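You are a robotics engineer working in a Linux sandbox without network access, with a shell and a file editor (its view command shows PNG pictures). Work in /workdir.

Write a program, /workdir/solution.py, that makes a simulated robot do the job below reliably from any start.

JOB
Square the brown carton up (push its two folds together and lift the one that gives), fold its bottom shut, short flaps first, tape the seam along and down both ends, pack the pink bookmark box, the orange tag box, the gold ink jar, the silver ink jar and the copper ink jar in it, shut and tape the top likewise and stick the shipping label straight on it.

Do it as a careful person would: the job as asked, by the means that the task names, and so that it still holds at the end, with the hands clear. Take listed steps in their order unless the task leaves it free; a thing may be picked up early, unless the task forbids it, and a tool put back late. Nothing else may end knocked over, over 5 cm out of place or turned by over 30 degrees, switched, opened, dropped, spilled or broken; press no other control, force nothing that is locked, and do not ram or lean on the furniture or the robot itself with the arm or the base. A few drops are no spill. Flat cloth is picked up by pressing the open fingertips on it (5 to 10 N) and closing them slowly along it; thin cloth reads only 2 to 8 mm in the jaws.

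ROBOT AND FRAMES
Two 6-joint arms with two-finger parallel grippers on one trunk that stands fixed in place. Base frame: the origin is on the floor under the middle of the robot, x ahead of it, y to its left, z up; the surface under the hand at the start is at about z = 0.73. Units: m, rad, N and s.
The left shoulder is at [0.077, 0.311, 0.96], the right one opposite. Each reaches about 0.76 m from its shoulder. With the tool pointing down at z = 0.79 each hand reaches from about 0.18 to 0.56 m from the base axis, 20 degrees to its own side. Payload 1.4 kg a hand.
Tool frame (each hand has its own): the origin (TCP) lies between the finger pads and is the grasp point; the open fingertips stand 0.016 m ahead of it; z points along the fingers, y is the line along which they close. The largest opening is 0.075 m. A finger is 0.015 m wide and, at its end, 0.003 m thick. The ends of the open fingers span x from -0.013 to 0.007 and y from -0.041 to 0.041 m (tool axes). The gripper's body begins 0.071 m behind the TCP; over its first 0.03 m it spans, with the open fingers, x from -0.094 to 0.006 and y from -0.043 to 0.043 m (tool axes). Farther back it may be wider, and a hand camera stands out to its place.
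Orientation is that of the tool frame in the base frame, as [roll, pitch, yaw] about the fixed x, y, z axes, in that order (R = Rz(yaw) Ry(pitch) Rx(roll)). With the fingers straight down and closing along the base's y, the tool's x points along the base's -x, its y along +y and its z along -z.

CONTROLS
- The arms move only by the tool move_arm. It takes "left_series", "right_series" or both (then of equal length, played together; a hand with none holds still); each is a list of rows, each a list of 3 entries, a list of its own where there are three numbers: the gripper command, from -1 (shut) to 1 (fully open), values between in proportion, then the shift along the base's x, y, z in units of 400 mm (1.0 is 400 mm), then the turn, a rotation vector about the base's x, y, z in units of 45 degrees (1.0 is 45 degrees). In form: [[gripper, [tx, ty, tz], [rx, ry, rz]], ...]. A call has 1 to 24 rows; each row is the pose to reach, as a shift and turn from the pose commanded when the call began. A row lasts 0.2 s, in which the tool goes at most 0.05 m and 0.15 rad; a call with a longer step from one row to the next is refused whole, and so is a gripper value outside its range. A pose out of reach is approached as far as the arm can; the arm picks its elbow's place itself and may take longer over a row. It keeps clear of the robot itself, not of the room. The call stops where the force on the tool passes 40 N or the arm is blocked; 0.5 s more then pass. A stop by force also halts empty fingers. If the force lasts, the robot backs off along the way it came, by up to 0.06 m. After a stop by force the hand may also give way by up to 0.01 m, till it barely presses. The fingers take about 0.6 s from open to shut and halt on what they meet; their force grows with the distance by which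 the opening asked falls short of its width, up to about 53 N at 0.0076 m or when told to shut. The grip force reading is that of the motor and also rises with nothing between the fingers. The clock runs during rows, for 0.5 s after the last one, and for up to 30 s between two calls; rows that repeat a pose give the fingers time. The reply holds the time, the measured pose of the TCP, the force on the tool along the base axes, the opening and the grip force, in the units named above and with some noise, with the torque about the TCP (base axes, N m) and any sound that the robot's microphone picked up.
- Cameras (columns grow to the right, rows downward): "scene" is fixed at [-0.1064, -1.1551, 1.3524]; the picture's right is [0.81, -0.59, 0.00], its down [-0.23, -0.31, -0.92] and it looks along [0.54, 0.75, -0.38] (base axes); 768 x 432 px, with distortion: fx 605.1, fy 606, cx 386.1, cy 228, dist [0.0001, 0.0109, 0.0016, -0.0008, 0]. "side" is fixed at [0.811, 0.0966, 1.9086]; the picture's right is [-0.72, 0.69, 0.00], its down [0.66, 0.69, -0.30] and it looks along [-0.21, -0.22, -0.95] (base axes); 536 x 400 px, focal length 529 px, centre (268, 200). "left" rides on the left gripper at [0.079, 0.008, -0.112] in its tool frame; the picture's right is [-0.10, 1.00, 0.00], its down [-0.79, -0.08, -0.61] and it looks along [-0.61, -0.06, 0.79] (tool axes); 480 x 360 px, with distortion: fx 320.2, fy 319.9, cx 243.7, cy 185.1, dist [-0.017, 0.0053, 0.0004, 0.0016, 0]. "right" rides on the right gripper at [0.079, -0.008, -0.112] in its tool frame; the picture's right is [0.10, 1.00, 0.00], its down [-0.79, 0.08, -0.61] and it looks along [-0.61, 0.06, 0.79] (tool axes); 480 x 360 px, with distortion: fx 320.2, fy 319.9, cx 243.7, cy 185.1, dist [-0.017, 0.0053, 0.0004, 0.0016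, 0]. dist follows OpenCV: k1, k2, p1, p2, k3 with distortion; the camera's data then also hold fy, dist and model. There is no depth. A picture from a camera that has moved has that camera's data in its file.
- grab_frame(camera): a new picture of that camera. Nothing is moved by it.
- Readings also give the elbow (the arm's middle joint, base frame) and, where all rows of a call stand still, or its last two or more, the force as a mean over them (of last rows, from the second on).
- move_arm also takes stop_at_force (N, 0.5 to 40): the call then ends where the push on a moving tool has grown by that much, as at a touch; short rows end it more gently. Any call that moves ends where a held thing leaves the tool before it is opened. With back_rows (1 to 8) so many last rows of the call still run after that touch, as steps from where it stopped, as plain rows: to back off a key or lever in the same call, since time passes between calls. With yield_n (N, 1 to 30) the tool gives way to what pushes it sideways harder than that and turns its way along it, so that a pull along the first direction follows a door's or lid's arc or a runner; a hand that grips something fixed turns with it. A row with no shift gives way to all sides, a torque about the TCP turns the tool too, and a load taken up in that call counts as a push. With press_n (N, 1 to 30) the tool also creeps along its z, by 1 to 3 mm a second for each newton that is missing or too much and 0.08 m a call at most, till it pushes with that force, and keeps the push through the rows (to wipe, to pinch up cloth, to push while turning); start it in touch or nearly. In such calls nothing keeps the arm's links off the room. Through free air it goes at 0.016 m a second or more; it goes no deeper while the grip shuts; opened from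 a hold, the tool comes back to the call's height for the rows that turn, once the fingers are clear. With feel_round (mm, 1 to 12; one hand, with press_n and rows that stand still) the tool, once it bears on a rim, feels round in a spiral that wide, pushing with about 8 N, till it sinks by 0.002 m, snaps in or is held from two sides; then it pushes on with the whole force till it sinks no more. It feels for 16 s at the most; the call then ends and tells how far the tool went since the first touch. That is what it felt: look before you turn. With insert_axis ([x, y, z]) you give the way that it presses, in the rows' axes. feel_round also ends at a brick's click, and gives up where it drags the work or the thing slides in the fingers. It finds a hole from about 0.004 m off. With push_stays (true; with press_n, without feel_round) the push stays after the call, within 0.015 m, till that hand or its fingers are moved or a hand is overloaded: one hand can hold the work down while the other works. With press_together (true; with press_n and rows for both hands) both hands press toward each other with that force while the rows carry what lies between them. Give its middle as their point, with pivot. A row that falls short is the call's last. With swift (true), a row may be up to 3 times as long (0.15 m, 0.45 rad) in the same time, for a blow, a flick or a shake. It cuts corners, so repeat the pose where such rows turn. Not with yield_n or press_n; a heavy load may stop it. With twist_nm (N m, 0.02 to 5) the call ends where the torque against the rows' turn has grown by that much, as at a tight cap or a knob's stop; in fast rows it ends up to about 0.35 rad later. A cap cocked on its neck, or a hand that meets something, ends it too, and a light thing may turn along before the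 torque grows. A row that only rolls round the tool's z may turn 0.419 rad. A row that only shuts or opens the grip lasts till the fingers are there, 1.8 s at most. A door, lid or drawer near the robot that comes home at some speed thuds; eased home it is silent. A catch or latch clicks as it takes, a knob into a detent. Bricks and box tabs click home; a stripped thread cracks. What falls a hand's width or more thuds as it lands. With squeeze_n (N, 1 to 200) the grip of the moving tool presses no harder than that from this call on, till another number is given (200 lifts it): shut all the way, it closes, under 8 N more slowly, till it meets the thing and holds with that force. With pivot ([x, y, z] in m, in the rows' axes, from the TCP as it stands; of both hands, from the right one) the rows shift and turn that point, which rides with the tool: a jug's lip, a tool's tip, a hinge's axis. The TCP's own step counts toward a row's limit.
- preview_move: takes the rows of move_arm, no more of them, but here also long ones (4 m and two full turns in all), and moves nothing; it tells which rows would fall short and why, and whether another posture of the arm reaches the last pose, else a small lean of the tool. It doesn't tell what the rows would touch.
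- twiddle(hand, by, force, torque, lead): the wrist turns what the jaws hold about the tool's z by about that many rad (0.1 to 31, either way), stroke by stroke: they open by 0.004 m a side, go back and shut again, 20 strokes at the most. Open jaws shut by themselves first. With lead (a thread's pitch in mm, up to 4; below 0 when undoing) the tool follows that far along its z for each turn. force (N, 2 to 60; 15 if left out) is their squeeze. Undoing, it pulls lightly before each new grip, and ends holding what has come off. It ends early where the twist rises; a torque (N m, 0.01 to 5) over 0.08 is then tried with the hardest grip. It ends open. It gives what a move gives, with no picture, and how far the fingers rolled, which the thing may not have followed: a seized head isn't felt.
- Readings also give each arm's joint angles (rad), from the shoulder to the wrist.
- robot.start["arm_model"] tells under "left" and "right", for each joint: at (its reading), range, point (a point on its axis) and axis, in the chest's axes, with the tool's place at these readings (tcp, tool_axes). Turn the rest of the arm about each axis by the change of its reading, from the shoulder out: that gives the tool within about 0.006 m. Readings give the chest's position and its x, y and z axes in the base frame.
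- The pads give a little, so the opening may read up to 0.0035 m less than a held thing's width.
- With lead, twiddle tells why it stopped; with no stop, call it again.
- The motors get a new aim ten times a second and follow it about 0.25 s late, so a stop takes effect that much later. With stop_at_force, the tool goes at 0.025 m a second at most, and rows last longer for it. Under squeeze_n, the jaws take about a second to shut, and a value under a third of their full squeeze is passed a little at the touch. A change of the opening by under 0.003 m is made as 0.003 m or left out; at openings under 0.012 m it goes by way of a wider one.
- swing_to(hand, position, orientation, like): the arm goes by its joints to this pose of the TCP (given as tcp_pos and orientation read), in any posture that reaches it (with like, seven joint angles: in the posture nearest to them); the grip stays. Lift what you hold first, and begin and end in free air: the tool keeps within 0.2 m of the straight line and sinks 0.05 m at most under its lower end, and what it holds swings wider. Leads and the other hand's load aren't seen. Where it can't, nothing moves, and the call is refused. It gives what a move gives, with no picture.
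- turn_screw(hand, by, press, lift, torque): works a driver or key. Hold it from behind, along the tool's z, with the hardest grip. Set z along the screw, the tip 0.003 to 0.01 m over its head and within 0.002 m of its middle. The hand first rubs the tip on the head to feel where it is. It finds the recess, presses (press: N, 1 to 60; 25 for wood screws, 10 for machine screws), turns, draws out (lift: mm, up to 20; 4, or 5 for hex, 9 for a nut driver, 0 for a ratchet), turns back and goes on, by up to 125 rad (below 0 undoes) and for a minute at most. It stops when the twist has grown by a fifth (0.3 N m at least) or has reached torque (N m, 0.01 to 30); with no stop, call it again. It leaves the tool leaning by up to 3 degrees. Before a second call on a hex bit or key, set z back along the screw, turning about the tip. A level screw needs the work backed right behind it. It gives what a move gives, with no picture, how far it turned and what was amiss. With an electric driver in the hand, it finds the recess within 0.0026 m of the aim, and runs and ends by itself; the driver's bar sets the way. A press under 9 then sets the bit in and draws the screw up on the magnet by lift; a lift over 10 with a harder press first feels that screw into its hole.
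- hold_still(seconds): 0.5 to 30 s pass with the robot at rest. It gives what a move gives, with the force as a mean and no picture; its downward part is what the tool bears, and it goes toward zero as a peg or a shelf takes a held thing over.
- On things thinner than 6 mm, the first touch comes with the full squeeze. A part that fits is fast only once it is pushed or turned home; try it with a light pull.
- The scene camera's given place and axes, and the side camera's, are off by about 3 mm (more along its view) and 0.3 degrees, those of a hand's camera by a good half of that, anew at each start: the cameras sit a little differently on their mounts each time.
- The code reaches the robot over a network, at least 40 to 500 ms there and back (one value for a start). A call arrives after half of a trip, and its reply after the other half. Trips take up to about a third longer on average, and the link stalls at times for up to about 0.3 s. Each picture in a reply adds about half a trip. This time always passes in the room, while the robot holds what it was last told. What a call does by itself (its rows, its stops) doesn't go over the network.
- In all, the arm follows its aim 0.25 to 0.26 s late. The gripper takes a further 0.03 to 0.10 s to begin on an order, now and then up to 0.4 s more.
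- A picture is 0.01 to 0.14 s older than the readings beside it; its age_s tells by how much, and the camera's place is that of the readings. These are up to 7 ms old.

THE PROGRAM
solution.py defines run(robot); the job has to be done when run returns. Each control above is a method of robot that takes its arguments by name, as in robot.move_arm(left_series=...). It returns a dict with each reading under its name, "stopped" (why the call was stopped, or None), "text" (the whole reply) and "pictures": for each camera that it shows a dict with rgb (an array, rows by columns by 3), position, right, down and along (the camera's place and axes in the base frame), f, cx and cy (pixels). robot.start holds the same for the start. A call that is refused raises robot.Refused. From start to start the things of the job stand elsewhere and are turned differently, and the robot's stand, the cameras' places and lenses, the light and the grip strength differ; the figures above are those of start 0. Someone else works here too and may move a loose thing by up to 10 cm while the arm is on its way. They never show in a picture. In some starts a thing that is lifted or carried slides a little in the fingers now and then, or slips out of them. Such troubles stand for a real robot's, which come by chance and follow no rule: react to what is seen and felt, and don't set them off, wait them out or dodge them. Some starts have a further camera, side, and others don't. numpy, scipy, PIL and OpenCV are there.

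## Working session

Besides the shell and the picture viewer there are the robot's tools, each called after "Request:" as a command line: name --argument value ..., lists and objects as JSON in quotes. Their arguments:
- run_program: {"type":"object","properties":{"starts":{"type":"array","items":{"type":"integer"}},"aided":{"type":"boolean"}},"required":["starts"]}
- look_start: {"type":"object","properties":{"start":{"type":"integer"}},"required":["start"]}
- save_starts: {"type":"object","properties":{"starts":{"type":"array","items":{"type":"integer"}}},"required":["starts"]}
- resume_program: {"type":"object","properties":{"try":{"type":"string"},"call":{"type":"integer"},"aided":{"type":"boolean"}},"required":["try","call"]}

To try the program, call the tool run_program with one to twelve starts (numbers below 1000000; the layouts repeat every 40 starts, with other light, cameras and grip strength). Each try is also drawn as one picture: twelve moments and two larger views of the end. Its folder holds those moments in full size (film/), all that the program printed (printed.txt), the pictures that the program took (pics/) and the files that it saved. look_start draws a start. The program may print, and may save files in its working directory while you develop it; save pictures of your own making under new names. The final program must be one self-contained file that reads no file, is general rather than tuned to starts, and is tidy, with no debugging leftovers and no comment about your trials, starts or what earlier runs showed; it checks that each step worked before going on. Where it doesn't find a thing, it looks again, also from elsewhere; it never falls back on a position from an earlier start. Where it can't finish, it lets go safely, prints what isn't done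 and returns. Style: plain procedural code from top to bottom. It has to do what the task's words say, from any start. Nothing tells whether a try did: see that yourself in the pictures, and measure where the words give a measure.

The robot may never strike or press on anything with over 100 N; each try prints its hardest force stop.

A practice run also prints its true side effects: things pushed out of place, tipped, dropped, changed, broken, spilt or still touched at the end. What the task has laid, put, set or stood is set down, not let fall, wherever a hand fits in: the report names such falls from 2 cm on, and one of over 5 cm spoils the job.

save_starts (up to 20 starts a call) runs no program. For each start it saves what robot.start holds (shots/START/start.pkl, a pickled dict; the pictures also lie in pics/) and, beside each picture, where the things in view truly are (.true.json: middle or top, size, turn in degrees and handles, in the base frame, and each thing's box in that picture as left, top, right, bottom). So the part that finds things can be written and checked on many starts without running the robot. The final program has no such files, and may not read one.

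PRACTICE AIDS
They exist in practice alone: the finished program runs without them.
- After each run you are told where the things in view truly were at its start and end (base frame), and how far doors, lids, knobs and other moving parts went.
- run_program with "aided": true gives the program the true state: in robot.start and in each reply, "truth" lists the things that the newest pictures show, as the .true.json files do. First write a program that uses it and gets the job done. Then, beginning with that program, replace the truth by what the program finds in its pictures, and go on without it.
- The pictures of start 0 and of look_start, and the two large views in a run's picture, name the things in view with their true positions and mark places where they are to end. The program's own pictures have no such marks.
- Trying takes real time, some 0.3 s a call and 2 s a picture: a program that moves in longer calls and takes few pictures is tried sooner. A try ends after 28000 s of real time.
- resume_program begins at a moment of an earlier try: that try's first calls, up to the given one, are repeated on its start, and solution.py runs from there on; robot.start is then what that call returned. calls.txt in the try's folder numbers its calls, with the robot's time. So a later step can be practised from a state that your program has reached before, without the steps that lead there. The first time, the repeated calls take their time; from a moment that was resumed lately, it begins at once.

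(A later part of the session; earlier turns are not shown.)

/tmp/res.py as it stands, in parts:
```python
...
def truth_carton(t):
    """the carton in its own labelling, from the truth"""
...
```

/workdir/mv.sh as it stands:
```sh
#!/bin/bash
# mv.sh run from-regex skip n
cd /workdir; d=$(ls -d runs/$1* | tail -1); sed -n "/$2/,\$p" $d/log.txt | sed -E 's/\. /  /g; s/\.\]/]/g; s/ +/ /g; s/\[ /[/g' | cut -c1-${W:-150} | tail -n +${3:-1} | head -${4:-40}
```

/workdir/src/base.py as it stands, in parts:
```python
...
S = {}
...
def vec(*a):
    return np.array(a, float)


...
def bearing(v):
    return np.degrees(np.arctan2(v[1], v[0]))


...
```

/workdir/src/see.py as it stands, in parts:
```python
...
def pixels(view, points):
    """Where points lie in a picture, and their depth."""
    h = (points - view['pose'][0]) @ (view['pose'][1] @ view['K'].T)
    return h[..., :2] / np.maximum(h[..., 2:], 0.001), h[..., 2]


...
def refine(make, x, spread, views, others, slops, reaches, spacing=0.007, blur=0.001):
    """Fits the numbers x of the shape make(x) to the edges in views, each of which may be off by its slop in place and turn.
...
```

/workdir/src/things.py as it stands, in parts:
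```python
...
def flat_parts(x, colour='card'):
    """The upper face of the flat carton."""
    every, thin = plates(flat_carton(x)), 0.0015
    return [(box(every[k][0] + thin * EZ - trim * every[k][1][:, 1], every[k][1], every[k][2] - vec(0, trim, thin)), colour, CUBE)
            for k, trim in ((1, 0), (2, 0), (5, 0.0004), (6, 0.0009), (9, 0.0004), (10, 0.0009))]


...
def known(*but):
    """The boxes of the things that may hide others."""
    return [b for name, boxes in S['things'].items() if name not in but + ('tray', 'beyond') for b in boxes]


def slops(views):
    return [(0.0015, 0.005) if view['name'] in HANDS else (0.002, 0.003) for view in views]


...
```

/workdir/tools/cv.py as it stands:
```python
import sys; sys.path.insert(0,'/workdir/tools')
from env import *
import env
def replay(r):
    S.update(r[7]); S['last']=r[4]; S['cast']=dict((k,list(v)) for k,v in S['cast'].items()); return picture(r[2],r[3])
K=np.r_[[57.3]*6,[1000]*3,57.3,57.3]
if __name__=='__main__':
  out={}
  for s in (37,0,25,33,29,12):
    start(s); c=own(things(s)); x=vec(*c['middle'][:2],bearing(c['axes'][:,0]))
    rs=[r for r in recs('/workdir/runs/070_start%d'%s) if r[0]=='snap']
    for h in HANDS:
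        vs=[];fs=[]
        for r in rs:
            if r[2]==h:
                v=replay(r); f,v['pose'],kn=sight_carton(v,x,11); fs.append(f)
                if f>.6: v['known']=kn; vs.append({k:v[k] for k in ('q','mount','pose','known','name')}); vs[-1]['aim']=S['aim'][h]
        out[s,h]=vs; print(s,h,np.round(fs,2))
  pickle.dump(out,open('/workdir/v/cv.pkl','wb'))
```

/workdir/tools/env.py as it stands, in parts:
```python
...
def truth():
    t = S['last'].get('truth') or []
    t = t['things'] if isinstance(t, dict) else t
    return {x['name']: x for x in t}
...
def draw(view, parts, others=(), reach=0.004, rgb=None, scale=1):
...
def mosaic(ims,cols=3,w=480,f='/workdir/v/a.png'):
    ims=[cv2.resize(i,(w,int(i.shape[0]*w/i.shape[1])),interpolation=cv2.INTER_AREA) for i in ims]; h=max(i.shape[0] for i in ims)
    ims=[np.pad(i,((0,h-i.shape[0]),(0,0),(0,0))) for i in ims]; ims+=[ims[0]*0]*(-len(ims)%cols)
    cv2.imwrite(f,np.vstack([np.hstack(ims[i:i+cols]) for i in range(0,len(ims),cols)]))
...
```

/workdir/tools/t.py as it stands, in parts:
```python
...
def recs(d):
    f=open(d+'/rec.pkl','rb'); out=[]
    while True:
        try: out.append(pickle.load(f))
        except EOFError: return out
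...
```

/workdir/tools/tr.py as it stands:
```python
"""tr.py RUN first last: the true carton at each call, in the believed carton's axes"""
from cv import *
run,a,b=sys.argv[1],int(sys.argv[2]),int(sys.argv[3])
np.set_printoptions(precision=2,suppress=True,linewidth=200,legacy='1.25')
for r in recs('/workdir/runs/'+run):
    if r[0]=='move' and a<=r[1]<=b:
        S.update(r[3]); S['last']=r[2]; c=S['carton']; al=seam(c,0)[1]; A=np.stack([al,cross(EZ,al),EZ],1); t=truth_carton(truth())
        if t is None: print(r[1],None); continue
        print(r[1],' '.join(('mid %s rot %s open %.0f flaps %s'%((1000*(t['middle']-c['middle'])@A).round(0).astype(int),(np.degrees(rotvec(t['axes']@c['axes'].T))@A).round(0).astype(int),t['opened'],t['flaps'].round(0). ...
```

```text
truly, at the end (base frame, m): brown carton middle [0.373, -0.175, 0.732], turned -96.0 degrees; pink bookmark box middle [0.335, 0.105, 0.746], turned -90.0 degrees; brown carton inside top [0.329, -0.17, 0.808], turned -96.0 degrees; orange tag box middle [0.42, 0.105, 0.75], turned -90.0 degrees; gold ink jar middle [0.498, 0.169, 0.754], turned -90.0 degrees; silver ink jar middle [0.498, 0.105, 0.754], turned -90.0 degrees; copper ink jar middle [0.498, 0.041, 0.754], turned -90.0 degrees; shipping label middle [0.627, 0.04, 0.805], turned -90.0 degrees; brown carton back wall middle [0.357, -0.324, 0.741], turned to 178.0 degrees (shut 90.0, open 0.0); brown carton back top flap middle [0.445, -0.334, 0.741], turned to 0.4 degrees (shut 90.0, open 0.0); brown carton back bottom flap middle [0.268, -0.314, 0.741], turned to 0.1 degrees (shut 90.0, open 0.0); red tape gun middle [0.48, -0.55, 0.759], turned 10.0 degrees; orange t-shirt middle [0.651, 0.353, 0.766], its own corners (two of the hem,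 then the upper outer ends) [[0.655, 0.274, 0.735], [0.647, 0.346, 0.735], [0.749, 0.402, 0.735], [0.574, 0.298, 0.735]], the middle of its top edge [0.674, 0.437, 0.739], 21% lying open; order tray middle [0.415, 0.105, 0.735], turned -90.0 degrees; shirt basket middle [0.66, 0.35, 0.772], turned 0.0 degrees; brown carton front top flap middle [0.461, -0.185, 0.732], turned to -0.0 degrees (shut 90.0, open 0.0)
truly, parts that move: brown carton front bottom flap turns from 90 (shut) to 0 (open) degrees: 0 at the start, 0 to 0.1 on the way, 0.1 at the end; brown carton back bottom flap turns from 90 (shut) to 0 (open) degrees: 0 at the start, 0 to 0.1 on the way, 0.1 at the end; brown carton back wall turns from 90 (shut) to 0 (open) degrees: 178 at the start, 168.3 to 178 on the way, 178 at the end; brown carton left bottom flap turns from 90 (shut) to 0 (open) degrees: 0 at the start, -0.1 to 0.2 on the way, 0.2 at the end; brown carton left wall turns from 90 (shut) to 0 (open) degrees: 2 at the start, 2 to 11.7 on the way, 2 at the end; brown carton front top flap turns from 90 (shut) to 0 (open) degrees: 0 at the start, 0 to 0 on the way, -0 at the end; brown carton back top flap turns from 90 (shut) to 0 (open) degrees: 0 at the start, -1.5 to 0.4 on the way, 0.4 at the end; brown carton left top flap turns from 90 (shut) to 0 (open) degrees: 0 at the start, 0 to 0.2 on the way, 0.2 at the end
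While squaring the carton up: the fold does not give.
While squaring the carton up: the carton is not as it should be.
Not done: squaring the carton up.

start 207: the program ran to its end; ended at 275 s after 115 calls; force stops 0; side effects: none; picture: runs/102_start207/film.png
truly, at the start (base frame, m): pink bookmark box middle [0.335, 0.105, 0.746], turned -90.0 degrees; brown carton inside top [0.42, -0.142, 0.808], turned -102.0 degrees; orange tag box middle [0.42, 0.105, 0.75], turned -90.0 degrees; gold ink jar middle [0.498, 0.169, 0.754], turned -90.0 degrees; silver ink jar middle [0.498, 0.105, 0.754], turned -90.0 degrees; copper ink jar middle [0.498, 0.041, 0.754], turned -90.0 degrees; shipping label middle [0.627, 0.04, 0.805], turned -90.0 degrees; brown carton front bottom flap middle [0.377, -0.133, 0.732], turned to 0.0 degrees (shut 90.0, open 0.0); brown carton left bottom flap middle [0.388, -0.099, 0.738], turned to 0.0 degrees (shut 90.0, open 0.0); brown carton back bottom flap middle [0.347, -0.28, 0.741], turned to 0.0 degrees (shut 90.0, open 0.0); brown carton left wall middle [0.471, -0.116, 0.738], turned to 2.0 degrees (shut 90.0, open 0.0); brown carton back wall middle [0.434, -0.298, 0.741], turned to 178.0 degrees (shut 90.0, open 0.0); brown carton right bottom flap middle [0.344, -0.315, 0.734], turned to -0.0 degrees (shut 90.0, open 0.0); brown carton right wall middle [0.427, -0.332, 0.734], turned to 2.0 degrees (shut 90.0, open 0.0); brown carton left top flap middle [0.554, -0.133, 0.738], turned to 0.0 degrees (shut 90.0, open 0.0); brown carton front top flap middle [0.551, -0.169, 0.732], turned to 0.0 degrees (shut 90.0, open 0.0)
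truly, at the end (base frame, m): brown carton middle [0.403, -0.148, 0.732], turned -100.0 degrees; pink bookmark box middle [0.335, 0.105, 0.746], turned -90.0 degrees; brown carton inside top [0.359, -0.141, 0.808], turned -100.0 degrees; orange tag box middle [0.42, 0.105, 0.75], turned -90.0 degrees; gold ink jar middle [0.498, 0.169, 0.754], turned -90.0 degrees; silver ink jar middle [0.498, 0.105, 0.754], turned -90.0 degrees; copper ink jar middle [0.498, 0.041, 0.754], turned -90.0 degrees; shipping label middle [0.627, 0.04, 0.805], turned -90.0 degrees; brown carton right wall middle [0.372, -0.331, 0.734], turned to 2.0 degrees (shut 90.0, open 0.0); brown carton back wall middle [0.378, -0.296, 0.741], turned to 178.0 degrees (shut 90.0, open 0.0); brown carton right top flap middle [0.455, -0.345, 0.734], turned to 0.0 degrees (shut 90.0, open 0.0); brown carton right bottom flap middle [0.288, -0.316, 0.734], turned to -0.1 degrees (shut 90.0, open 0.0); brown carton back top flap middle [0.465, -0.311, 0.741], turned to 0.4 degrees (shut 90.0, open 0.0); brown carton back bottom flap middle [0.29, -0.281, 0.741], turned to 0.5 degrees (shut 90.0, open 0.0); red tape gun middle [0.48, -0.55, 0.759], turned 10.0 degrees; orange t-shirt middle [0.651, 0.353, 0.766], its own corners (two of the hem, then the upper outer ends) [[0.655, 0.274, 0.735], [0.647, 0.346, 0.735], [0.749, 0.402, 0.735], [0.574, 0.298, 0.735]], the middle of its top edge [0.674, 0.437, 0.739], 21% lying open
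truly, parts that move: brown carton front bottom flap turns from 90 (shut) to 0 (open) degrees: 0 at the start, 0 to 0.3 on the way, 0.1 at the end; brown carton left bottom flap turns from 90 (shut) to 0 (open) degrees: 0 at the start, 0 to 0.1 on the way, 0.1 at the end; brown carton back bottom flap turns from 90 (shut) to 0 (open) degrees: 0 at the start, 0 to 0.5 on the way, 0.5 at the end; brown carton left wall turns from 90 (shut) to 0 (open) degrees: 2 at the start, 2 to 7.2 on the way, 2 at the end; brown carton back wall turns from 90 (shut) to 0 (open) degrees: 178 at the start, 172.8 to 178 on the way, 178 at the end; brown carton right bottom flap turns from 90 (shut) to 0 (open) degrees: -0 at the start, -0.1 to -0 on the way, -0.1 at the end; brown carton right wall turns from 90 (shut) to 0 (open) degrees: 2 at the start, 2 to 7.2 on the way, 2 at the end; brown carton left top flap turns from 90 (shut) to 0 (open) degrees: 0 at the start, 0 to 0.2 on the way, 0.2 at the end
While squaring the carton up: the hands cannot push the folds together.
While squaring the carton up: the hands cannot push the folds together.
Not done: squaring the carton up.

start 226: the program ran to its end; ended at 294 s after 132 calls; force stops 0; side effects: none; picture: runs/102_start226/film.png
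truly, at the start (base frame, m): brown carton middle [0.417, -0.093, 0.732], turned 5.0 degrees; pink bookmark box middle [0.34, 0.206, 0.746], turned -92.0 degrees; brown carton inside top [0.421, -0.137, 0.808], turned 5.0 degrees; orange tag box middle [0.425, 0.202, 0.75], turned -92.0 degrees; gold ink jar middle [0.505, 0.263, 0.754], turned -92.0 degrees; silver ink jar middle [0.503, 0.199, 0.754], turned -92.0 degrees; copper ink jar middle [0.5, 0.136, 0.754], turned -92.0 degrees; shipping label middle [0.637, 0.125, 0.805], turned -70.0 degrees; brown carton left wall middle [0.382, -0.096, 0.738], turned to 2.0 degrees (shut 90.0, open 0.0); brown carton left bottom flap middle [0.389, -0.18, 0.738], turned to 0.0 degrees (shut 90.0, open 0.0); brown carton left top flap middle [0.375, -0.011, 0.738], turned to 0.0 degrees (shut 90.0, open 0.0); brown carton front bottom flap middle [0.425, -0.181, 0.732], turned to 0.0 degrees (shut 90.0, open 0.0); brown carton front top flap middle [0.409, -0.004, 0.732], turned to 0.0 degrees (shut 90.0, open 0.0); brown carton back wall middle [0.566, -0.08, 0.741], turned to 178.0 degrees (shut 90.0, open 0.0); brown carton back bottom flap middle [0.574, -0.168, 0.741], turned to 0.0 degrees (shut 90.0, open 0.0); brown carton back top flap middle [0.559, 0.009, 0.741], turned to 0.0 degrees (shut 90.0, open 0.0)
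truly, at the end (base frame, m): brown carton middle [0.337, -0.058, 0.732], turned -87.0 degrees; pink bookmark box middle [0.34, 0.206, 0.746], turned -92.0 degrees; brown carton inside top [0.293, -0.06, 0.808], turned -87.0 degrees; orange tag box middle [0.425, 0.202, 0.75], turned -92.0 degrees; gold ink jar middle [0.505, 0.263, 0.754], turned -92.0 degrees; silver ink jar middle [0.503, 0.199, 0.754], turned -92.0 degrees; copper ink jar middle [0.5, 0.136, 0.754], turned -92.0 degrees; shipping label middle [0.637, 0.125, 0.805], turned -70.0 degrees; red tape gun middle [0.472, -0.468, 0.759], turned 1.0 degrees; order tray middle [0.42, 0.203, 0.735], turned -92.0 degrees; brown carton right wall middle [0.346, -0.243, 0.734], turned to 2.0 degrees (shut 90.0, open 0.0); brown carton right bottom flap middle [0.261, -0.247, 0.734], turned to 0.1 degrees (shut 90.0, open 0.0); brown carton right top flap middle [0.431, -0.238, 0.734], turned to 0.1 degrees (shut 90.0, open 0.0); brown carton back wall middle [0.345, -0.208, 0.741], turned to 178.0 degrees (shut 90.0, open 0.0); brown carton back bottom flap middle [0.256, -0.212, 0.741], turned to 0.3 degrees (shut 90.0, open 0.0); brown carton back top flap middle [0.433, -0.203, 0.741], turned to 0.3 degrees (shut 90.0, open 0.0)
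truly, parts that move: brown carton left wall turns from 90 (shut) to 0 (open) degrees: 2 at the start, 2 to 6.1 on the way, 2 at the end; brown carton left bottom flap turns from 90 (shut) to 0 (open) degrees: 0 at the start, -0.3 to 0.1 on the way, -0.3 at the end; brown carton left top flap turns from 90 (shut) to 0 (open) degrees: 0 at the start, 0 to 0.2 on the way, 0 at the end; brown carton front bottom flap turns from 90 (shut) to 0 (open) degrees: 0 at the start, 0 to 0.7 on the way, 0.7 at the end; brown carton front top flap turns from 90 (shut) to 0 (open) degrees: 0 at the start, 0 to 0.1 on the way, 0 at the end; brown carton back wall turns from 90 (shut) to 0 (open) degrees: 178 at the start, 173.9 to 178 on the way, 178 at the end; brown carton back bottom flap turns from 90 (shut) to 0 (open) degrees: 0 at the start, -0.1 to 0.3 on the way, 0.3 at the end; brown carton back top flap turns from 90 (shut) to 0 (open) degrees: 0 at the start, 0 to 0.5 on the way, 0.3 at the end
While squaring the carton up: the hands cannot push the folds together.
While squaring the carton up: the hands cannot push the folds together.
Not done: squaring the carton up.

start 223: the program ran to its end; ended at 359 s after 203 calls; force stops 0; side effects: none; picture: runs/102_start223/film.png
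truly, at the start (base frame, m): brown carton middle [0.373, -0.184, 0.732], turned -91.0 degrees; pink bookmark box middle [0.278, 0.048, 0.746], turned -91.0 degrees; brown carton inside top [0.328, -0.183, 0.808], turned -91.0 degrees; orange tag box middle [0.363, 0.047, 0.75], turned -91.0 degrees; gold ink jar middle [0.442, 0.109, 0.754], turned -91.0 degrees; silver ink jar middle [0.441, 0.045, 0.754], turned -91.0 degrees; copper ink jar middle [0.439, -0.019, 0.754], turned -91.0 degrees; shipping label middle [0.557, -0.015, 0.805], turned -83.0 degrees; order tray middle [0.358, 0.047, 0.735], turned -91.0 degrees; brown carton left bottom flap middle [0.288, -0.147, 0.738], turned to 0.0 degrees (shut 90.0, open 0.0); brown carton front bottom flap middle [0.284, -0.182, 0.732], turned to 0.0 degrees (shut 90.0, open 0.0); brown carton left wall middle [0.373, -0.148, 0.738], turned to 2.0 degrees (shut 90.0, open 0.0); brown carton back bottom flap middle [0.281, -0.332, 0.741], turned to 0.0 degrees (shut 90.0, open 0.0); brown carton left top flap middle [0.458, -0.15, 0.738], turned to 0.0 degrees (shut 90.0, open 0.0); brown carton back wall middle [0.37, -0.333, 0.741], turned to 178.0 degrees (shut 90.0, open 0.0); brown carton front top flap middle [0.461, -0.185, 0.732], turned to 0.0 degrees (shut 90.0, open 0.0)
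truly, at the end (base frame, m): brown carton middle [0.41, -0.19, 0.736], turned -107.0 degrees; pink bookmark box middle [0.278, 0.049, 0.746], turned -91.0 degrees; brown carton inside top [0.366, -0.179, 0.813], turned -107.0 degrees; orange tag box middle [0.363, 0.047, 0.75], turned -91.0 degrees; gold ink jar middle [0.442, 0.11, 0.754], turned -91.0 degrees; silver ink jar middle [0.44, 0.046, 0.754], turned -91.0 degrees; copper ink jar middle [0.439, -0.018, 0.754], turned -91.0 degrees; shipping label middle [0.557, -0.015, 0.805], turned -83.0 degrees; brown carton right wall middle [0.355, -0.367, 0.732], turned to 2.0 degrees (shut 90.0, open 0.0); brown carton back wall middle [0.365, -0.333, 0.74], turned to 178.0 degrees (shut 90.0, open 0.0); brown carton right top flap middle [0.436, -0.392, 0.732], turned to 0.5 degrees (shut 90.0, open 0.0); brown carton back top flap middle [0.45, -0.359, 0.739], turned to -0.2 degrees (shut 90.0, open 0.0); brown carton right bottom flap middle [0.274, -0.341, 0.732], turned to 0.3 degrees (shut 90.0, open 0.0); brown carton back bottom flap middle [0.28, -0.307, 0.74], turned to 0.1 degrees (shut 90.0, open 0.0); red tape gun middle [0.4, -0.642, 0.759], turned 17.0 degrees; orange t-shirt middle [0.601, 0.303, 0.766], its own corners (two of the hem, then the upper outer ends) [[0.605, 0.224, 0.735], [0.597, 0.296, 0.735], [0.699, 0.352, 0.735], [0.524, 0.248, 0.735]], the middle of its top edge [0.624, 0.387, 0.739], 21% lying open
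truly, parts that move: brown carton left bottom flap turns from 90 (shut) to 0 (open) degrees: 0 at the start, -0.6 to 0.1 on the way, -0.5 at the end; brown carton front bottom flap turns from 90 (shut) to 0 (open) degrees: 0 at the start, 0 to 1 on the way, 0.5 at the end; brown carton left wall turns from 90 (shut) to 0 (open) degrees: 2 at the start, 2 to 7.8 on the way, 2 at the end; brown carton back bottom flap turns from 90 (shut) to 0 (open) degrees: 0 at the start, 0 to 0.3 on the way, 0.1 at the end; brown carton left top flap turns from 90 (shut) to 0 (open) degrees: 0 at the start, -0.2 to 0.1 on the way, -0.1 at the end; brown carton back wall turns from 90 (shut) to 0 (open) degrees: 178 at the start, 172.2 to 178 on the way, 178 at the end; brown carton front top flap turns from 90 (shut) to 0 (open) degrees: 0 at the start, 0 to 0.6 on the way, 0.6 at the end; brown carton right bottom flap turns from 90 (shut) to 0 (open) degrees: -0 at the start, -0 to 0.3 on the way, 0.3 at the end
While squaring the carton up: the hands cannot push the folds together.
While squaring the carton up: the hands cannot push the folds together.
Not done: squaring the carton up.

start 234: the program ran to its end; ended at 261 s after 112 calls; force stops 0; side effects: none; picture: runs/102_start234/film.png
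truly, at the start (base frame, m): brown carton middle [0.399, -0.267, 0.732], turned -52.0 degrees; pink bookmark box middle [0.285, 0.005, 0.746], turned -90.0 degrees; brown carton inside top [0.364, -0.295, 0.808], turned -52.0 degrees; orange tag box middle [0.37, 0.005, 0.75], turned -90.0 degrees; gold ink jar middle [0.448, 0.069, 0.754], turned -90.0 degrees; silver ink jar middle [0.448, 0.005, 0.754], turned -90.0 degrees; copper ink jar middle [0.448, -0.059, 0.754], turned -90.0 degrees; shipping label middle [0.58, -0.073, 0.805], turned -83.0 degrees; brown carton left bottom flap middle [0.311, -0.293, 0.738], turned to 0.0 degrees (shut 90.0, open 0.0); brown carton front bottom flap middle [0.329, -0.323, 0.732], turned to 0.0 degrees (shut 90.0, open 0.0); brown carton left wall middle [0.377, -0.24, 0.738], turned to 2.0 degrees (shut 90.0, open 0.0); brown carton left top flap middle [0.444, -0.187, 0.738], turned to 0.0 degrees (shut 90.0, open 0.0); orange t-shirt middle [0.601, 0.253, 0.766], its own corners (two of the hem, then the upper outer ends) [[0.605, 0.174, 0.735], [0.597, 0.246, 0.735], [0.699, 0.302, 0.735], [0.524, 0.198, 0.735]], the middle of its top edge [0.624, 0.337, 0.739], 21% lying open; brown carton front top flap middle [0.468, -0.212, 0.732], turned to 0.0 degrees (shut 90.0, open 0.0); brown carton back bottom flap middle [0.423, -0.44, 0.741], turned to 0.0 degrees (shut 90.0, open 0.0); shirt basket middle [0.61, 0.25, 0.772], turned 0.0 degrees
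truly, at the end (base frame, m): brown carton middle [0.42, -0.285, 0.732], turned -64.0 degrees; pink bookmark box middle [0.28, 0.011, 0.746], turned -92.0 degrees; brown carton inside top [0.38, -0.305, 0.808], turned -64.0 degrees; orange tag box middle [0.359, 0.029, 0.75], turned -90.0 degrees; gold ink jar middle [0.448, 0.069, 0.754], turned -90.0 degrees; silver ink jar middle [0.448, 0.005, 0.754], turned -90.0 degrees; shipping label middle [0.58, -0.073, 0.805], turned -83.0 degrees; brown carton right wall middle [0.473, -0.393, 0.808], turned to 84.0 degrees (shut 90.0, open 0.0); brown carton right top flap middle [0.549, -0.355, 0.808], turned to -0.0 degrees (shut 90.0, open 0.0); brown carton back wall middle [0.427, -0.299, 0.885], turned to 96.0 degrees (shut 90.0, open 0.0); brown carton right bottom flap middle [0.397, -0.43, 0.808], turned to -0.0 degrees (shut 90.0, open 0.0); brown carton back top flap middle [0.506, -0.26, 0.885], turned to 0.0 degrees (shut 90.0, open 0.0); brown carton back bottom flap middle [0.347, -0.339, 0.885], turned to 0.0 degrees (shut 90.0, open 0.0); brown carton front top flap middle [0.499, -0.246, 0.732], turned to 0.1 degrees (shut 90.0, open 0.0); brown carton front bottom flap middle [0.34, -0.325, 0.732], turned to 0.4 degrees (shut 90.0, open 0.0); carton leaflet middle [0.775, -0.382, 0.863], turned -87.0 degrees
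truly, parts that move: brown carton left bottom flap turns from 90 (shut) to 0 (open) degrees: 0 at the start, 0 to 0 on the way, 0 at the end; brown carton front bottom flap turns from 90 (shut) to 0 (open) degrees: 0 at the start, 0 to 0.4 on the way, 0.4 at the end; brown carton left wall turns from 90 (shut) to 0 (open) degrees: 2 at the start, 2 to 135 on the way, 84 at the end; brown carton left top flap turns from 90 (shut) to 0 (open) degrees: 0 at the start, 0 to 0 on the way, 0 at the end; brown carton front top flap turns from 90 (shut) to 0 (open) degrees: 0 at the start, 0 to 0.1 on the way, 0.1 at the end; brown carton back bottom flap turns from 90 (shut) to 0 (open) degrees: 0 at the start, 0 to 0 on the way, 0 at the end; brown carton back wall turns from 90 (shut) to 0 (open) degrees: 178 at the start, 45 to 178 on the way, 96 at the end; brown carton right bottom flap turns from 90 (shut) to 0 (open) degrees: -0 at the start, -0 to -0 on the way, -0 at the end
The carton is packed, taped and labelled.

start 230: the program ran to its end; ended at 238 s after 115 calls; force stops 0; side effects: none; picture: runs/102_start230/film.png
truly, at the start (base frame, m): pink bookmark box middle [0.393, 0.149, 0.746], turned -90.0 degrees; brown carton inside top [0.468, -0.108, 0.808], turned -72.0 degrees; orange tag box middle [0.478, 0.149, 0.75], turned -90.0 degrees; gold ink jar middle [0.556, 0.214, 0.754], turned -90.0 degrees; silver ink jar middle [0.556, 0.15, 0.754], turned -90.0 degrees; copper ink jar middle [0.557, 0.086, 0.754], turned -90.0 degrees; shipping label middle [0.663, 0.103, 0.805], turned -105.0 degrees; brown carton left bottom flap middle [0.419, -0.087, 0.738], turned to 0.0 degrees (shut 90.0, open 0.0); brown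 carton front bottom flap middle [0.426, -0.122, 0.732], turned to 0.0 degrees (shut 90.0, open 0.0); brown carton left wall middle [0.499, -0.061, 0.738], turned to 2.0 degrees (shut 90.0, open 0.0); brown carton back bottom flap middle [0.473, -0.264, 0.741], turned to 0.0 degrees (shut 90.0, open 0.0); brown carton right bottom flap middle [0.487, -0.296, 0.734], turned to -0.0 degrees (shut 90.0, open 0.0); order tray middle [0.473, 0.149, 0.735], turned -90.0 degrees; brown carton left top flap middle [0.58, -0.034, 0.738], turned to 0.0 degrees (shut 90.0, open 0.0); brown carton back wall middle [0.557, -0.236, 0.741], turned to 178.0 degrees (shut 90.0, open 0.0); brown carton front top flap middle [0.595, -0.066, 0.732], turned to 0.0 degrees (shut 90.0, open 0.0)
truly, at the end (base frame, m): brown carton middle [0.428, -0.11, 0.732], turned -106.0 degrees; pink bookmark box middle [0.393, 0.149, 0.746], turned -90.0 degrees; brown carton inside top [0.385, -0.098, 0.808], turned -106.0 degrees; orange tag box middle [0.478, 0.149, 0.75], turned -90.0 degrees; gold ink jar middle [0.556, 0.214, 0.754], turned -90.0 degrees; silver ink jar middle [0.556, 0.15, 0.754], turned -90.0 degrees; copper ink jar middle [0.557, 0.086, 0.754], turned -90.0 degrees; shipping label middle [0.663, 0.103, 0.805], turned -105.0 degrees; brown carton right wall middle [0.377, -0.288, 0.734], turned to 2.0 degrees (shut 90.0, open 0.0); red tape gun middle [0.489, -0.529, 0.759], turned 1.0 degrees; brown carton right top flap middle [0.459, -0.311, 0.734], turned to -0.0 degrees (shut 90.0, open 0.0); brown carton back wall middle [0.387, -0.254, 0.741], turned to 178.0 degrees (shut 90.0, open 0.0); brown carton right bottom flap middle [0.296, -0.265, 0.734], turned to -0.0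 degrees (shut 90.0, open 0.0); brown carton back top flap middle [0.472, -0.278, 0.741], turned to 0.4 degrees (shut 90.0, open 0.0); brown carton back bottom flap middle [0.301, -0.23, 0.741], turned to 0.4 degrees (shut 90.0, open 0.0); order tray middle [0.473, 0.149, 0.735], turned -90.0 degrees
truly, parts that move: brown carton left bottom flap turns from 90 (shut) to 0 (open) degrees: 0 at the start, 0 to 0.1 on the way, 0.1 at the end; brown carton front bottom flap turns from 90 (shut) to 0 (open) degrees: 0 at the start, 0 to 0 on the way, 0 at the end; brown carton left wall turns from 90 (shut) to 0 (open) degrees: 2 at the start, 2 to 6.6 on the way, 2 at the end; brown carton back bottom flap turns from 90 (shut) to 0 (open) degrees: 0 at the start, 0 to 0.4 on the way, 0.4 at the end; brown carton right bottom flap turns from 90 (shut) to 0 (open) degrees: -0 at the start, -0 to -0 on the way, -0 at the end; brown carton left top flap turns from 90 (shut) to 0 (open) degrees: 0 at the start, 0 to 0.1 on the way, 0.1 at the end; brown carton back wall turns from 90 (shut) to 0 (open) degrees: 178 at the start, 173.4 to 178 on the way, 178 at the end; brown carton front top flap turns from 90 (shut) to 0 (open) degrees: 0 at the start, 0 to 0 on the way, 0 at the end
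While squaring the carton up: the hands cannot push the folds together.
While squaring the carton up: the hands cannot push the folds together.
Not done: squaring the carton up.

start 231: the program ran to its end; ended at 293 s after 117 calls; force stops 0; side effects: none; picture: runs/102_start231/film.png
truly, at the start (base frame, m): brown carton middle [0.518, -0.175, 0.732], turned -83.0 degrees; pink bookmark box middle [0.485, 0.105, 0.746], turned -90.0 degrees; brown carton inside top [0.474, -0.181, 0.808], turned -83.0 degrees; orange tag box middle [0.57, 0.105, 0.75], turned -90.0 degrees; gold ink jar middle [0.648, 0.169, 0.754], turned -90.0 degrees; silver ink jar middle [0.648, 0.105, 0.754], turned -90.0 degrees; copper ink jar middle [0.648, 0.041, 0.754], turned -90.0 degrees; shipping label middle [0.753, 0.05, 0.805], turned -109.0 degrees; brown carton front bottom flap middle [0.43, -0.186, 0.732], turned to 0.0 degrees (shut 90.0, open 0.0); brown carton left bottom flap middle [0.429, -0.151, 0.738], turned to 0.0 degrees (shut 90.0, open 0.0); brown carton back bottom flap middle [0.449, -0.335, 0.741], turned to 0.0 degrees (shut 90.0, open 0.0); brown carton left wall middle [0.514, -0.14, 0.738], turned to 2.0 degrees (shut 90.0, open 0.0); brown carton right bottom flap middle [0.457, -0.369, 0.734], turned to -0.0 degrees (shut 90.0, open 0.0); brown carton back wall middle [0.537, -0.324, 0.741], turned to 178.0 degrees (shut 90.0, open 0.0); brown carton right wall middle [0.541, -0.359, 0.734], turned to 2.0 degrees (shut 90.0, open 0.0); brown carton left top flap middle [0.598, -0.13, 0.738], turned to 0.0 degrees (shut 90.0, open 0.0)
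truly, at the end (base frame, m): brown carton middle [0.473, -0.134, 0.732], turned -106.0 degrees; pink bookmark box middle [0.485, 0.105, 0.746], turned -90.0 degrees; brown carton inside top [0.431, -0.122, 0.808], turned -106.0 degrees; orange tag box middle [0.57, 0.105, 0.75], turned -90.0 degrees; gold ink jar middle [0.648, 0.169, 0.754], turned -90.0 degrees; silver ink jar middle [0.648, 0.105, 0.754], turned -90.0 degrees; copper ink jar middle [0.648, 0.041, 0.754], turned -90.0 degrees; shipping label middle [0.753, 0.05, 0.805], turned -109.0 degrees; brown carton right wall middle [0.421, -0.312, 0.734], turned to 2.0 degrees (shut 90.0, open 0.0); brown carton right bottom flap middle [0.34, -0.288, 0.734], turned to -0.4 degrees (shut 90.0, open 0.0); brown carton back wall middle [0.431, -0.278, 0.741], turned to 178.0 degrees (shut 90.0, open 0.0); brown carton back bottom flap middle [0.346, -0.253, 0.741], turned to 0.3 degrees (shut 90.0, open 0.0); brown carton right top flap middle [0.503, -0.336, 0.735], turned to 0.3 degrees (shut 90.0, open 0.0); brown carton back top flap middle [0.516, -0.303, 0.741], turned to 0.1 degrees (shut 90.0, open 0.0); red tape gun middle [0.621, -0.558, 0.759], turned -2.0 degrees; order tray middle [0.565, 0.105, 0.735], turned -90.0 degrees
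truly, parts that move: brown carton front bottom flap turns from 90 (shut) to 0 (open) degrees: 0 at the start, 0 to 0.2 on the way, 0.1 at the end; brown carton left bottom flap turns from 90 (shut) to 0 (open) degrees: 0 at the start, 0 to 0.1 on the way, 0.1 at the end; brown carton back bottom flap turns from 90 (shut) to 0 (open) degrees: 0 at the start, 0 to 0.3 on the way, 0.3 at the end; brown carton left wall turns from 90 (shut) to 0 (open) degrees: 2 at the start, 2 to 6.5 on the way, 2 at the end; brown carton right bottom flap turns from 90 (shut) to 0 (open) degrees: -0 at the start, -0.4 to -0 on the way, -0.4 at the end; brown carton back wall turns from 90 (shut) to 0 (open) degrees: 178 at the start, 173.5 to 178 on the way, 178 at the end; brown carton right wall turns from 90 (shut) to 0 (open) degrees: 2 at the start, 2 to 6.5 on the way, 2 at the end; brown carton left top flap turns from 90 (shut) to 0 (open) degrees: 0 at the start, 0 to 0.1 on the way, 0.1 at the end
While squaring the carton up: the hands cannot push the folds together.
While squaring the carton up: the hands cannot push the folds together.
Not done: squaring the carton up.
```

```bash
cd /workdir && for d in runs/102_*; do echo "== ${d: -3}" $(grep -c "^slide" $d/log.txt) "slides;" $(grep "span" $d/log.txt | awk '{printf "%s ",$2}'); grep -A4 "^hard" $d/log.txt | head -5 | cut -c1-210 | tr -s ' ' | sed 's/w0.0\/4.//' | grep -v "^--" | head -4; done 2>&1 | cut -c1-200
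```

```text
== 141 1 slides; -2 -1 -0 0
hard 33
 #85 l [436. -62. 728.] e [-0. 0. -1.] F [1. 0. 1.]  stopped in row 14 (right hand): the arm was blocked; the commanded pos
 #85 r [ 347. -413. 759.] e [5. 0. 8.] F [-1. -2. -0.]  stopped in row 14 (right hand): the arm was blocked; the commanded pos
TROUBLE 85 the hands cannot push the folds together
== 202 2 slides; -17 -19 -34 3 3 3 4
hard 33
 #98 l [430. -17. 727.] e [-0. -0. -2.] F [2. 2. 0.]  stopped in row 14 (right hand): the arm was blocked; the commanded pos
 #98 r [ 352. -372. 758.] e [9. 0. 7.] F [-1. -3. -0.]  stopped in row 14 (right hand): the arm was blocked; the commanded pos
TROUBLE 98 the hands cannot push the folds together
== 204 1 slides; 5 6 5 6
hard 27
 #80 l [406. -32. 729.] e [-1. -1. -0.] F [-4. 26. 13.]  
 #80 r [ 407. -387. 748.] e [ 1. 8. -3.] F [ -0. -26. -0.]  
 #81 r [ 426. -385. 753.] e [20. 10. 2.] F [ 4. -27. 1.] w0.0/39 
== 205 2 slides; -15 -18 -18 -26 5 5 5 4
hard 33
 #98 l [388. -37. 725.] e [-4. 2. -4.] F [1. 2. 1.]  stopped in row 14 (right hand): the arm was blocked; the commanded pos
 #98 r [ 337. -399. 756.] e [3. 2. 5.] F [-1. -2. -0.]  stopped in row 14 (right hand): the arm was blocked; the commanded pos
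TROUBLE 98 the hands cannot push the folds together
== 206 1 slides; 8 9 9 7
hard 33
 #81 l [426. -81. 730.] e [-1. 2. 1.] F [1. 0. 2.]  stopped in row 14 (right hand): the arm was blocked; the commanded pos
 #81 r [ 343. -439. 759.] e [9. 0. 8.] F [ 0. -3. -1.] w0.0/36 stopped in row 14 (right hand): the arm was blocked; the commanded pos
TROUBLE 81 the hands cannot push the folds together
== 207 1 slides; 5 4 4 4
hard 33
 #66 l [482. -34. 730.] e [-2. 3. 2.] F [1. 2. 1.]  stopped in row 14 (right hand): the arm was blocked; the commanded pos
 #66 r [ 411. -393. 755.] e [2. 3. 4.] F [-0. -2. -1.]  stopped in row 14 (right hand): the arm was blocked; the commanded pos
TROUBLE 66 the hands cannot push the folds together
== 211 1 slides; 7 9 9 10
hard 27
 #84 l [ 323. -114. 730.] e [-2. -0. 1.] F [-2. 26. 14.] w0.0/37 
 #84 r [ 318. -474. 755.] e [-6. 9. 4.] F [ 0. -26. 2.]  
 #85 r [ 317. -473. 756.] e [-7. 10. 5.] F [ 0. -28. 4.]  
== 223 7 slides; 2 3 5 7 1 2 2 2 2 2 3 2 2 3 2 2 -3 -24 3 2 2 1 2 3 2 2
hard 33
 #129 l [411. -97. 727.] e [-2. 3. -2.] F [-0. 2. 2.] w0.0/34 stopped in row 14 (right hand): the arm was blocked; the commanded pos
 #129 r [ 320. -450. 759.] e [1. 3. 8.] F [-1. -2. -1.] w0.0/36 stopped in row 14 (right hand): the arm was blocked; the commanded pos
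TROUBLE 129 the hands cannot push the folds together
== 226 2 slides; 8 9 5 6 9 10 12 12
hard 33
 #99 l [340. 32. 732.] e [3. 2. 3.] F [0. 1. 1.]  stopped in row 14 (right hand): the arm was blocked; the commanded pos
 #99 r [ 350. -338. 755.] e [-2. 1. 4.] F [-0. -2. 0.]  stopped in row 14 (right hand): the arm was blocked; the commanded pos
TROUBLE 99 the hands cannot push the folds together
== 230 1 slides; 3 3 3 3
hard 33
 #83 l [438. -18. 730.] e [-2. 2. 1.] F [2. 0. 0.]  stopped in row 14 (right hand): the arm was blocked; the commanded pos
 #83 r [ 350. -369. 756.] e [7. 1. 5.] F [-1. -2. 0.]  stopped in row 14 (right hand): the arm was blocked; the commanded pos
TROUBLE 83 the hands cannot push the folds together
== 231 1 slides; 1 2 1 2
hard 33
 #85 l [510. -54. 730.] e [-3. 1. 1.] F [1. 1. 1.]  stopped in row 14 (right hand): the arm was blocked; the commanded pos
 #85 r [ 412. -407. 756.] e [3. 0. 5.] F [-0. -2. 0.]  stopped in row 14 (right hand): the arm was blocked; the commanded pos
TROUBLE 85 the hands cannot push the folds together
== 234 1 slides; 10 10 6 3
hard 30
 #81 l [ 394. -145. 729.] e [-2. -5. 1.] F [ 4. 26. 12.]  
 #81 r [ 329. -490. 755.] e [5. 9. 4.] F [ -4. -26. 3.]  
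 #82 r [ 330. -487. 757.] e [ 6. 12. 6.] F [ -4. -31. 5.]  
```

```bash
cd /workdir && grep -h "^squaring\|^square\|^slide\|  flat\|TROUBLE" runs/102_start204/log.txt runs/102_start223/log.txt | tr -s ' ' | cut -c1-170; W=150 ./mv.sh 102_start204 '^hard' 0 14; cd tools; python3 sl.py 102_start20{2,5} 102_start223; python3 tr.py 102_start204 78 84 | cut -c1-50
```

```text
 flat [ 0.4115 -0.2272 90.0744] 0.97 ERR 1 3 0
 flat [ 0.4086 -0.2283 89.9082] 0.96 ERR -1 2 -0
squaring here 4.1 there 0.3 [ 0.36 -0.2301 80. ]
slide cost 2.3 [ 0.4086 -0.2283 0.7361] 90 -> [ 0.36 -0.2301 0.7361] 80 [ 0.36 -0.2301 80. ] [0.185 0. 0. ] [0. 0. 0.]
 flat [ 0.4117 -0.2275 89.976 ] 0.93 ERR 2 2 -0
 flat [ 0.3702 -0.231 78.9531] 0.62 ERR -14 0 -4
 flat [ 0.3958 -0.2016 89.889 ] 0.68 ERR 12 30 7
squaring here 3.9 there 0.3 [ 0.36 -0.2301 80. ]
square 0 (10, 0) cost 3.9
 flat [ 0.3972 -0.2289 89.9423] 0.48 ERR 19 4 10
 flat [ 0.383 -0.1803 89.6145] 0.5 ERR 5 52 10
TROUBLE 88 the fold does not give
 flat [ 0.4032 -0.22 90.0586] 0.28 ERR 35 -2 5
 flat [ 0.363 -0.2079 82.0488] 0.79 ERR -5 10 -3
squaring here 3.9 there 0.3 [ 0.36 -0.2301 80. ]
square 0 (0, 0) cost 3.9
 flat [ 0.3637 -0.2083 82.2331] 0.67 ERR -5 7 -2
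 flat [ 0.3672 -0.1802 89.4435] 0.31 ERR -1 35 5
TROUBLE 124 the carton is not as it should be
 flat [ 0.3705 -0.262 88.8422] 0.92 ERR -1 -4 -0
 flat [ 0.3689 -0.2618 88.8993] 0.97 ERR -2 -3 -0
squaring here 80.7 there 3.6 [ 0.36 -0.2999 75. ]
slide cost 24.1 [ 0.3689 -0.2618 0.7361] 89 -> [ 0.36 -0.2999 0.7361] 75 [ 0.36 -0.2999 75. ] [0.185 0. 0. ] [-0. -0. -0.03]
 flat [ 0.3663 -0.2633 89.0383] 0.93 ERR -5 -5 -0
 flat [ 0.3609 -0.2702 82.4494] 0.92 ERR -8 -6 -4
squaring here 51.9 there 3.6 [ 0.36 -0.2999 75. ]
slide cost 3.2 [ 0.3609 -0.2702 0.7361] 82 -> [ 0.36 -0.2999 0.7361] 75 [ 0.36 -0.2999 75. ] [0.185 0. 0. ] [0. 0. 0.]
 flat [ 0.3607 -0.2716 82.4527] 0.9 ERR -5 -6 -2
 flat [ 0.3627 -0.2926 75.6528] 0.92 ERR -3 -14 -4
squaring here 15.3 there 3.6 [ 0.36 -0.2999 75. ]
slide cost 3.2 [ 0.3627 -0.2926 0.7361] 76 -> [ 0.36 -0.2999 0.7361] 75 [ 0.36 -0.2999 75. ] [0.185 0. 0. ] [-0. -0. -0.03]
 flat [ 0.3623 -0.2908 75.765 ] 0.93 ERR -3 -9 -4
 flat [ 0.3611 -0.2927 75.0143] 0.94 ERR -3 -10 -4
squaring here 6.3 there 3.6 [ 0.36 -0.2999 75. ]
slide cost 3.2 [ 0.3611 -0.2927 0.7361] 75 -> [ 0.36 -0.2999 0.7361] 75 [ 0.36 -0.2999 75. ] [0.185 0. 0. ] [-0. -0. -0.03]
 flat [ 0.3611 -0.2922 75.0798] 0.94 ERR -3 -10 -4
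 flat [ 0.3625 -0.2916 75.0733] 0.93 ERR -2 -9 -4
squaring here 5.5 there 3.6 [ 0.36 -0.2999 75. ]
square 30 (10, 0) cost 5.5
 flat [ 0.3614 -0.2953 75.3561] 0.93 ERR -3 -13 -4
TROUBLE 129 the hands cannot push the folds together
 flat [ 0.383 -0.2777 73.2136] 0.71 ERR 5 -9 -2
 flat [ 0.3853 -0.2683 73.3624] 0.97 ERR 7 1 -2
squaring here 241.8 there 3.6 [ 0.36 -0.2999 75. ]
slide cost 3.2 [ 0.3853 -0.2683 0.7361] 73 -> [ 0.36 -0.2999 0.7361] 75 [ 0.36 -0.2999 75. ] [0.185 0. 0. ] [0. 0. 0.]
 flat [ 0.386 -0.2703 72.9745] 0.89 ERR 3 -6 -2
 flat [ 0.3964 -0.2619 76.5704] 0.91 ERR 4 -2 2
squaring here 233.4 there 3.6 [ 0.36 -0.2999 75. ]
slide cost 4.2 [ 0.3964 -0.2619 0.7361] 77 -> [ 0.36 -0.2999 0.7361] 75 [ 0.36 -0.2999 75. ] [0.185 0. 0. ] [0. 0. 0.03]
 flat [ 0.3972 -0.2601 76.4859] 0.9 ERR 1 -2 -0
 flat [ 0.3667 -0.2847 74.2756] 0.91 ERR -6 -7 1
squaring here 18.6 there 3.6 [ 0.36 -0.2999 75. ]
slide cost 3.2 [ 0.3667 -0.2847 0.7361] 74 -> [ 0.36 -0.2999 0.7361] 75 [ 0.36 -0.2999 75. ] [0.185 0. 0. ] [-0. -0. -0.03]
 flat [ 0.3678 -0.2839 74.2625] 0.92 ERR -0 -2 -0
 flat [ 0.3626 -0.2928 74.7463] 0.93 ERR -2 -4 -1
squaring here 3.6 there 3.6 [ 0.36 -0.2999 75. ]
square 30 (10, 0) cost 3.6
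 flat [ 0.3612 -0.2975 75.1668] 0.94 ERR -2 -6 -0
TROUBLE 196 the hands cannot push the folds together
hard 27
 #80 l [406 -32 729] e [-1 -1 -0] F [-4 26 13] w0.0/40 
 #80 r [407 -387 748] e [1 8 -3] F [-0 -26 -0] w0.0/40 
 #81 r [426 -385 753] e [20 10 2] F [4 -27 1] w0.0/39 
 #82 l [407 -31 729] e [-1 -0 -0] F [-5 23 13] w0.0/40 
 #82 r [427 -385 767] e [21 8 -1] F [2 -24 2] w0.0/40 
 #83 l [407 -30 729] e [-1 1 -0] F [-3 21 10] w0.0/40 
 #83 r [428 -385 779] e [22 4 -1] F [1 -21 2] w0.0/40 
 #84 l [407 -30 728] e [-1 1 -0] F [-2 17 11] w0.0/41 
 #84 r [428 -384 792] e [23 1 -1] F [1 -19 1] w0.0/40 
 #85 l [407 -29 728] e [-1 2 -1] F [-3 14 10] w0.0/40 
 #85 r [430 -382 803] e [24 -4 -1] F [1 -16 2] w0.0/40 
 #86 l [407 -28 728] e [-1 3 -1] F [-4 12 8] w0.0/40 
 #86 r [429 -377 826] e [23 -14 1] F [0 -14 1] w0.0/40 
202 65 l lean  -0 side  -0 x.into 0.4 ramp 0.0 z[0, 3, 3] | r lean  -0 side  -0 x.into 0.9 ramp 0.0 z[-1, -2, -2] [-17, -19, -34]
202 79 l lean  -0 side  -0 x.into 0.7 ramp 0.0 z[0, -1, -3] | r lean  -0 side  -0 x.into 1.0 ramp 0.0 z[-1, -2, -2] [3, 3, 3, 4]
205 64 l lean  -0 side  -0 x.into 0.5 ramp 0.0 z[1, 2, 1] | r lean  -0 side  -0 x.into 0.9 ramp 0.0 z[0, -1, -1] [-15, -18, -18, -26]
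205 79 l lean   0 side   0 x.into 0.8 ramp 0.0 z[0, -1, -1] | r lean   2 side -10 x.into 1.0 ramp 0.3 z[0, -2, -2] [5, 5, 5, 4]
223 66 l lean  16 side  26 x.into 0.1 ramp 1.0 z[1, -2, -2] | r lean   0 side   0 x.into 1.0 ramp 0.0 z[-1, -1, -1] [2, 3, 5, 7]
223 81 l lean  12 side  38 x.into 0.2 ramp 1.0 z[-1, 0, -3] | r lean   0 side   0 x.into 1.0 ramp 0.0 z[-1, -1, -1] [1, 2, 2, 2]
223 96 l lean   6 side  40 x.into 0.3 ramp 1.0 z[1, -1, -2] | r lean   0 side   0 x.into 1.0 ramp 0.0 z[-1, -1, -1] [2, 2, 3, 2]
223 111 l lean   6 side  40 x.into 0.3 ramp 1.0 z[2, -2, -2] | r lean  -0 side  -0 x.into 1.0 ramp 0.0 z[0, -1, -1] [2, 3, 2, 2]
223 149 l lean   5 side  40 x.into 0.3 ramp 1.0 z[1, 2, 2] | r lean  -0 side  -0 x.into 1.0 ramp 0.0 z[0, -1, -1] [-3, -24]
223 162 l lean  10 side  29 x.into -0.1 ramp 5.8 z[-2, -1, -3] | r lean -10 side -29 x.into 1.0 ramp 0.0 z[0, -1, -1] [3, 2, 2, 1]
223 178 l lean   6 side  40 x.into 0.3 ramp 1.0 z[0, 0, -2] | r lean   0 side   0 x.into 1.0 ramp 0.0 z[0, -1, -1] [2, 3, 2, 2]
78 mid [-18 -45 -5] rot [ 0 2 -9] open 2 flaps [0 
79 mid [-19 -46 3] rot [ 0 -1 -9] open 2 flaps [0 
80 mid [-19 -45 4] rot [ 0 -2 -9] open 2 flaps [0 
81 mid [-17 -36 5] rot [ 3 -2 -6] open 2 flaps [ 0
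82 mid [-18 -36 12] rot [ 2 -4 -6] open 2 flaps [ 
83 mid [-18 -35 18] rot [ 2 -6 -5] open 2 flaps [ 
84 mid [-19 -35 25] rot [ 2 -8 -5] open 2 flaps [ 
```

```bash
cd /workdir && grep -n "see #\|  flat" runs/102_start204/log.txt | tr -s ' ' | cut -c1-190 | sed -n 4,14p; cd tools; cat > fv.py <<'E'
from cv import *
run=sys.argv[1]; ims=[]
for r in recs('/workdir/runs/'+run):
    if r[0]=='snap' and r[1] in map(int,sys.argv[2:]):
        v=replay(r); S['last']=dict(r[4]); t=truth_carton(truth())
        x=vec(*t['middle'][:2],bearing(t['axes'][:,0])); print(r[1],r[2],x)
        y,f=refine(flat_parts,x,vec(.02,.02,5),[v],known('carton'),slops([v]),(.015,.008,.004,.003))[:2]; print(y,f)
        im=draw(v,flat_parts(y),known('carton'),scale=2); uv=pixels(v,t['middle'][None])[0][0]*2
        ims.append(cv2.getRectSubPix(im,(640,480),tuple(uv.tolist())))
mosaic(ims,2,640)
E
python3 fv.py 102_start204 72 73 74
```

```text
135: flat [ 0.3702 -0.231 78.9531] 0.62 ERR -14 0 -4
136: flat [ 0.3958 -0.2016 89.889 ] 0.68 ERR 12 30 7
137: see #68 0 ['sc'] found 0.68 [ 407. -229. 739.] yaw 90 open 1 [ 4. 3. 0. 1. -3. 3. 0. 0.] ERR [40. 3. 3.] rot [-0. 0. 11.] open -1 flaps [ 0. 0. 0. -0. 0. 0. 0. -0.]
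144: flat [ 0.3972 -0.2289 89.9423] 0.48 ERR 19 4 10
145: flat [ 0.383 -0.1803 89.6145] 0.5 ERR 5 52 10
146: see #72 0 ['sc', 'le'] found 0.64 [ 405. -226. 743.] yaw 90 open 1 [ 3. 3. -0. 0. -6. 7. 0. 0.] ERR [38. 6. 6.] rot [-0. 0. 11.] open -1 flaps [ 0. 0. 0. -0. 0. 0. 0. -0.]
188: flat [ 0.4032 -0.22 90.0586] 0.28 ERR 35 -2 5
189: flat [ 0.363 -0.2079 82.0488] 0.79 ERR -5 10 -3
198: flat [ 0.3637 -0.2083 82.2331] 0.67 ERR -5 7 -2
199: flat [ 0.3672 -0.1802 89.4435] 0.31 ERR -1 35 5
200: see #103 0 ['sc', 'le'] found 0.62 [ 365. -208. 735.] yaw 82 open 1 [-0. 0. -0. 0. 2. 0. -0. 0.] ERR [ 1. 1. -1.] rot [-0. -0. 0.] open -1 flaps [ 0. 0. 0. 0. -0. 0. 0. 0.]
72 left [ 0.366 -0.232 78.581]
[ 0.366 -0.23  78.757] 0.8363636363636363
```

View /workdir/v/a.png

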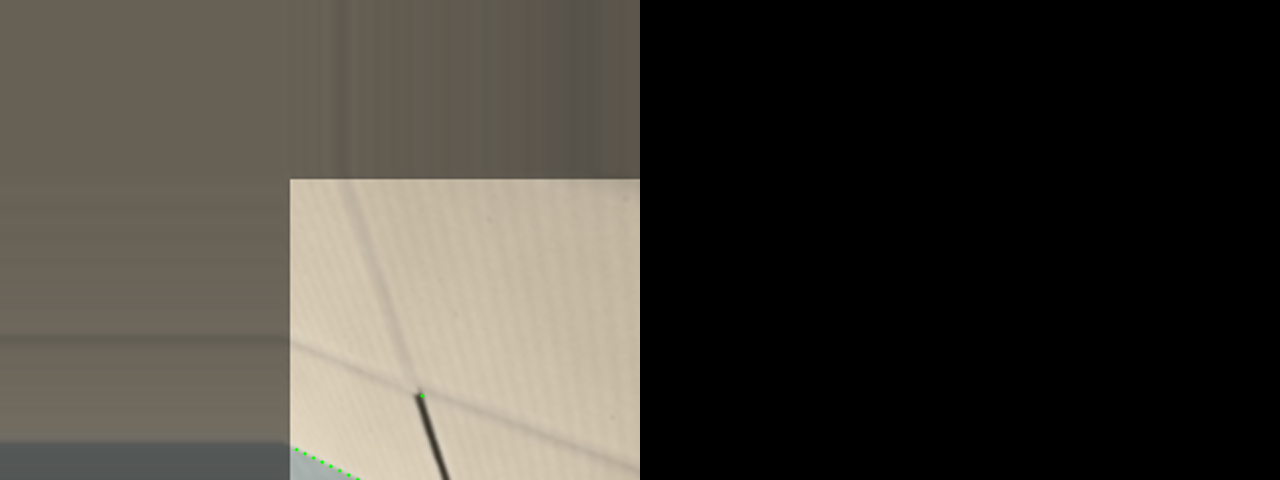

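```bash
cd /workdir/tools; sed -i 's/ims.append(cv2.getRectSubPix(im,(640,480),tuple(uv.tolist())))/ims.append(cv2.getRectSubPix(im,(640,480),tuple(uv.tolist())) if r[2]=="scene" else im)/' fv.py; python3 fv.py 102_start204 68 71 72 102
```

```text
68 scene [ 0.366 -0.232 78.634]
[ 0.37  -0.231 78.945] 0.6211180124223602
71 scene [ 0.366 -0.232 78.581]
[ 0.37  -0.23  78.959] 0.6494252873563219
72 left [ 0.366 -0.232 78.581]
[ 0.366 -0.23  78.757] 0.8363636363636363
102 scene [ 0.363 -0.21  82.178]
[ 0.366 -0.207 82.189] 0.5660377358490566
```

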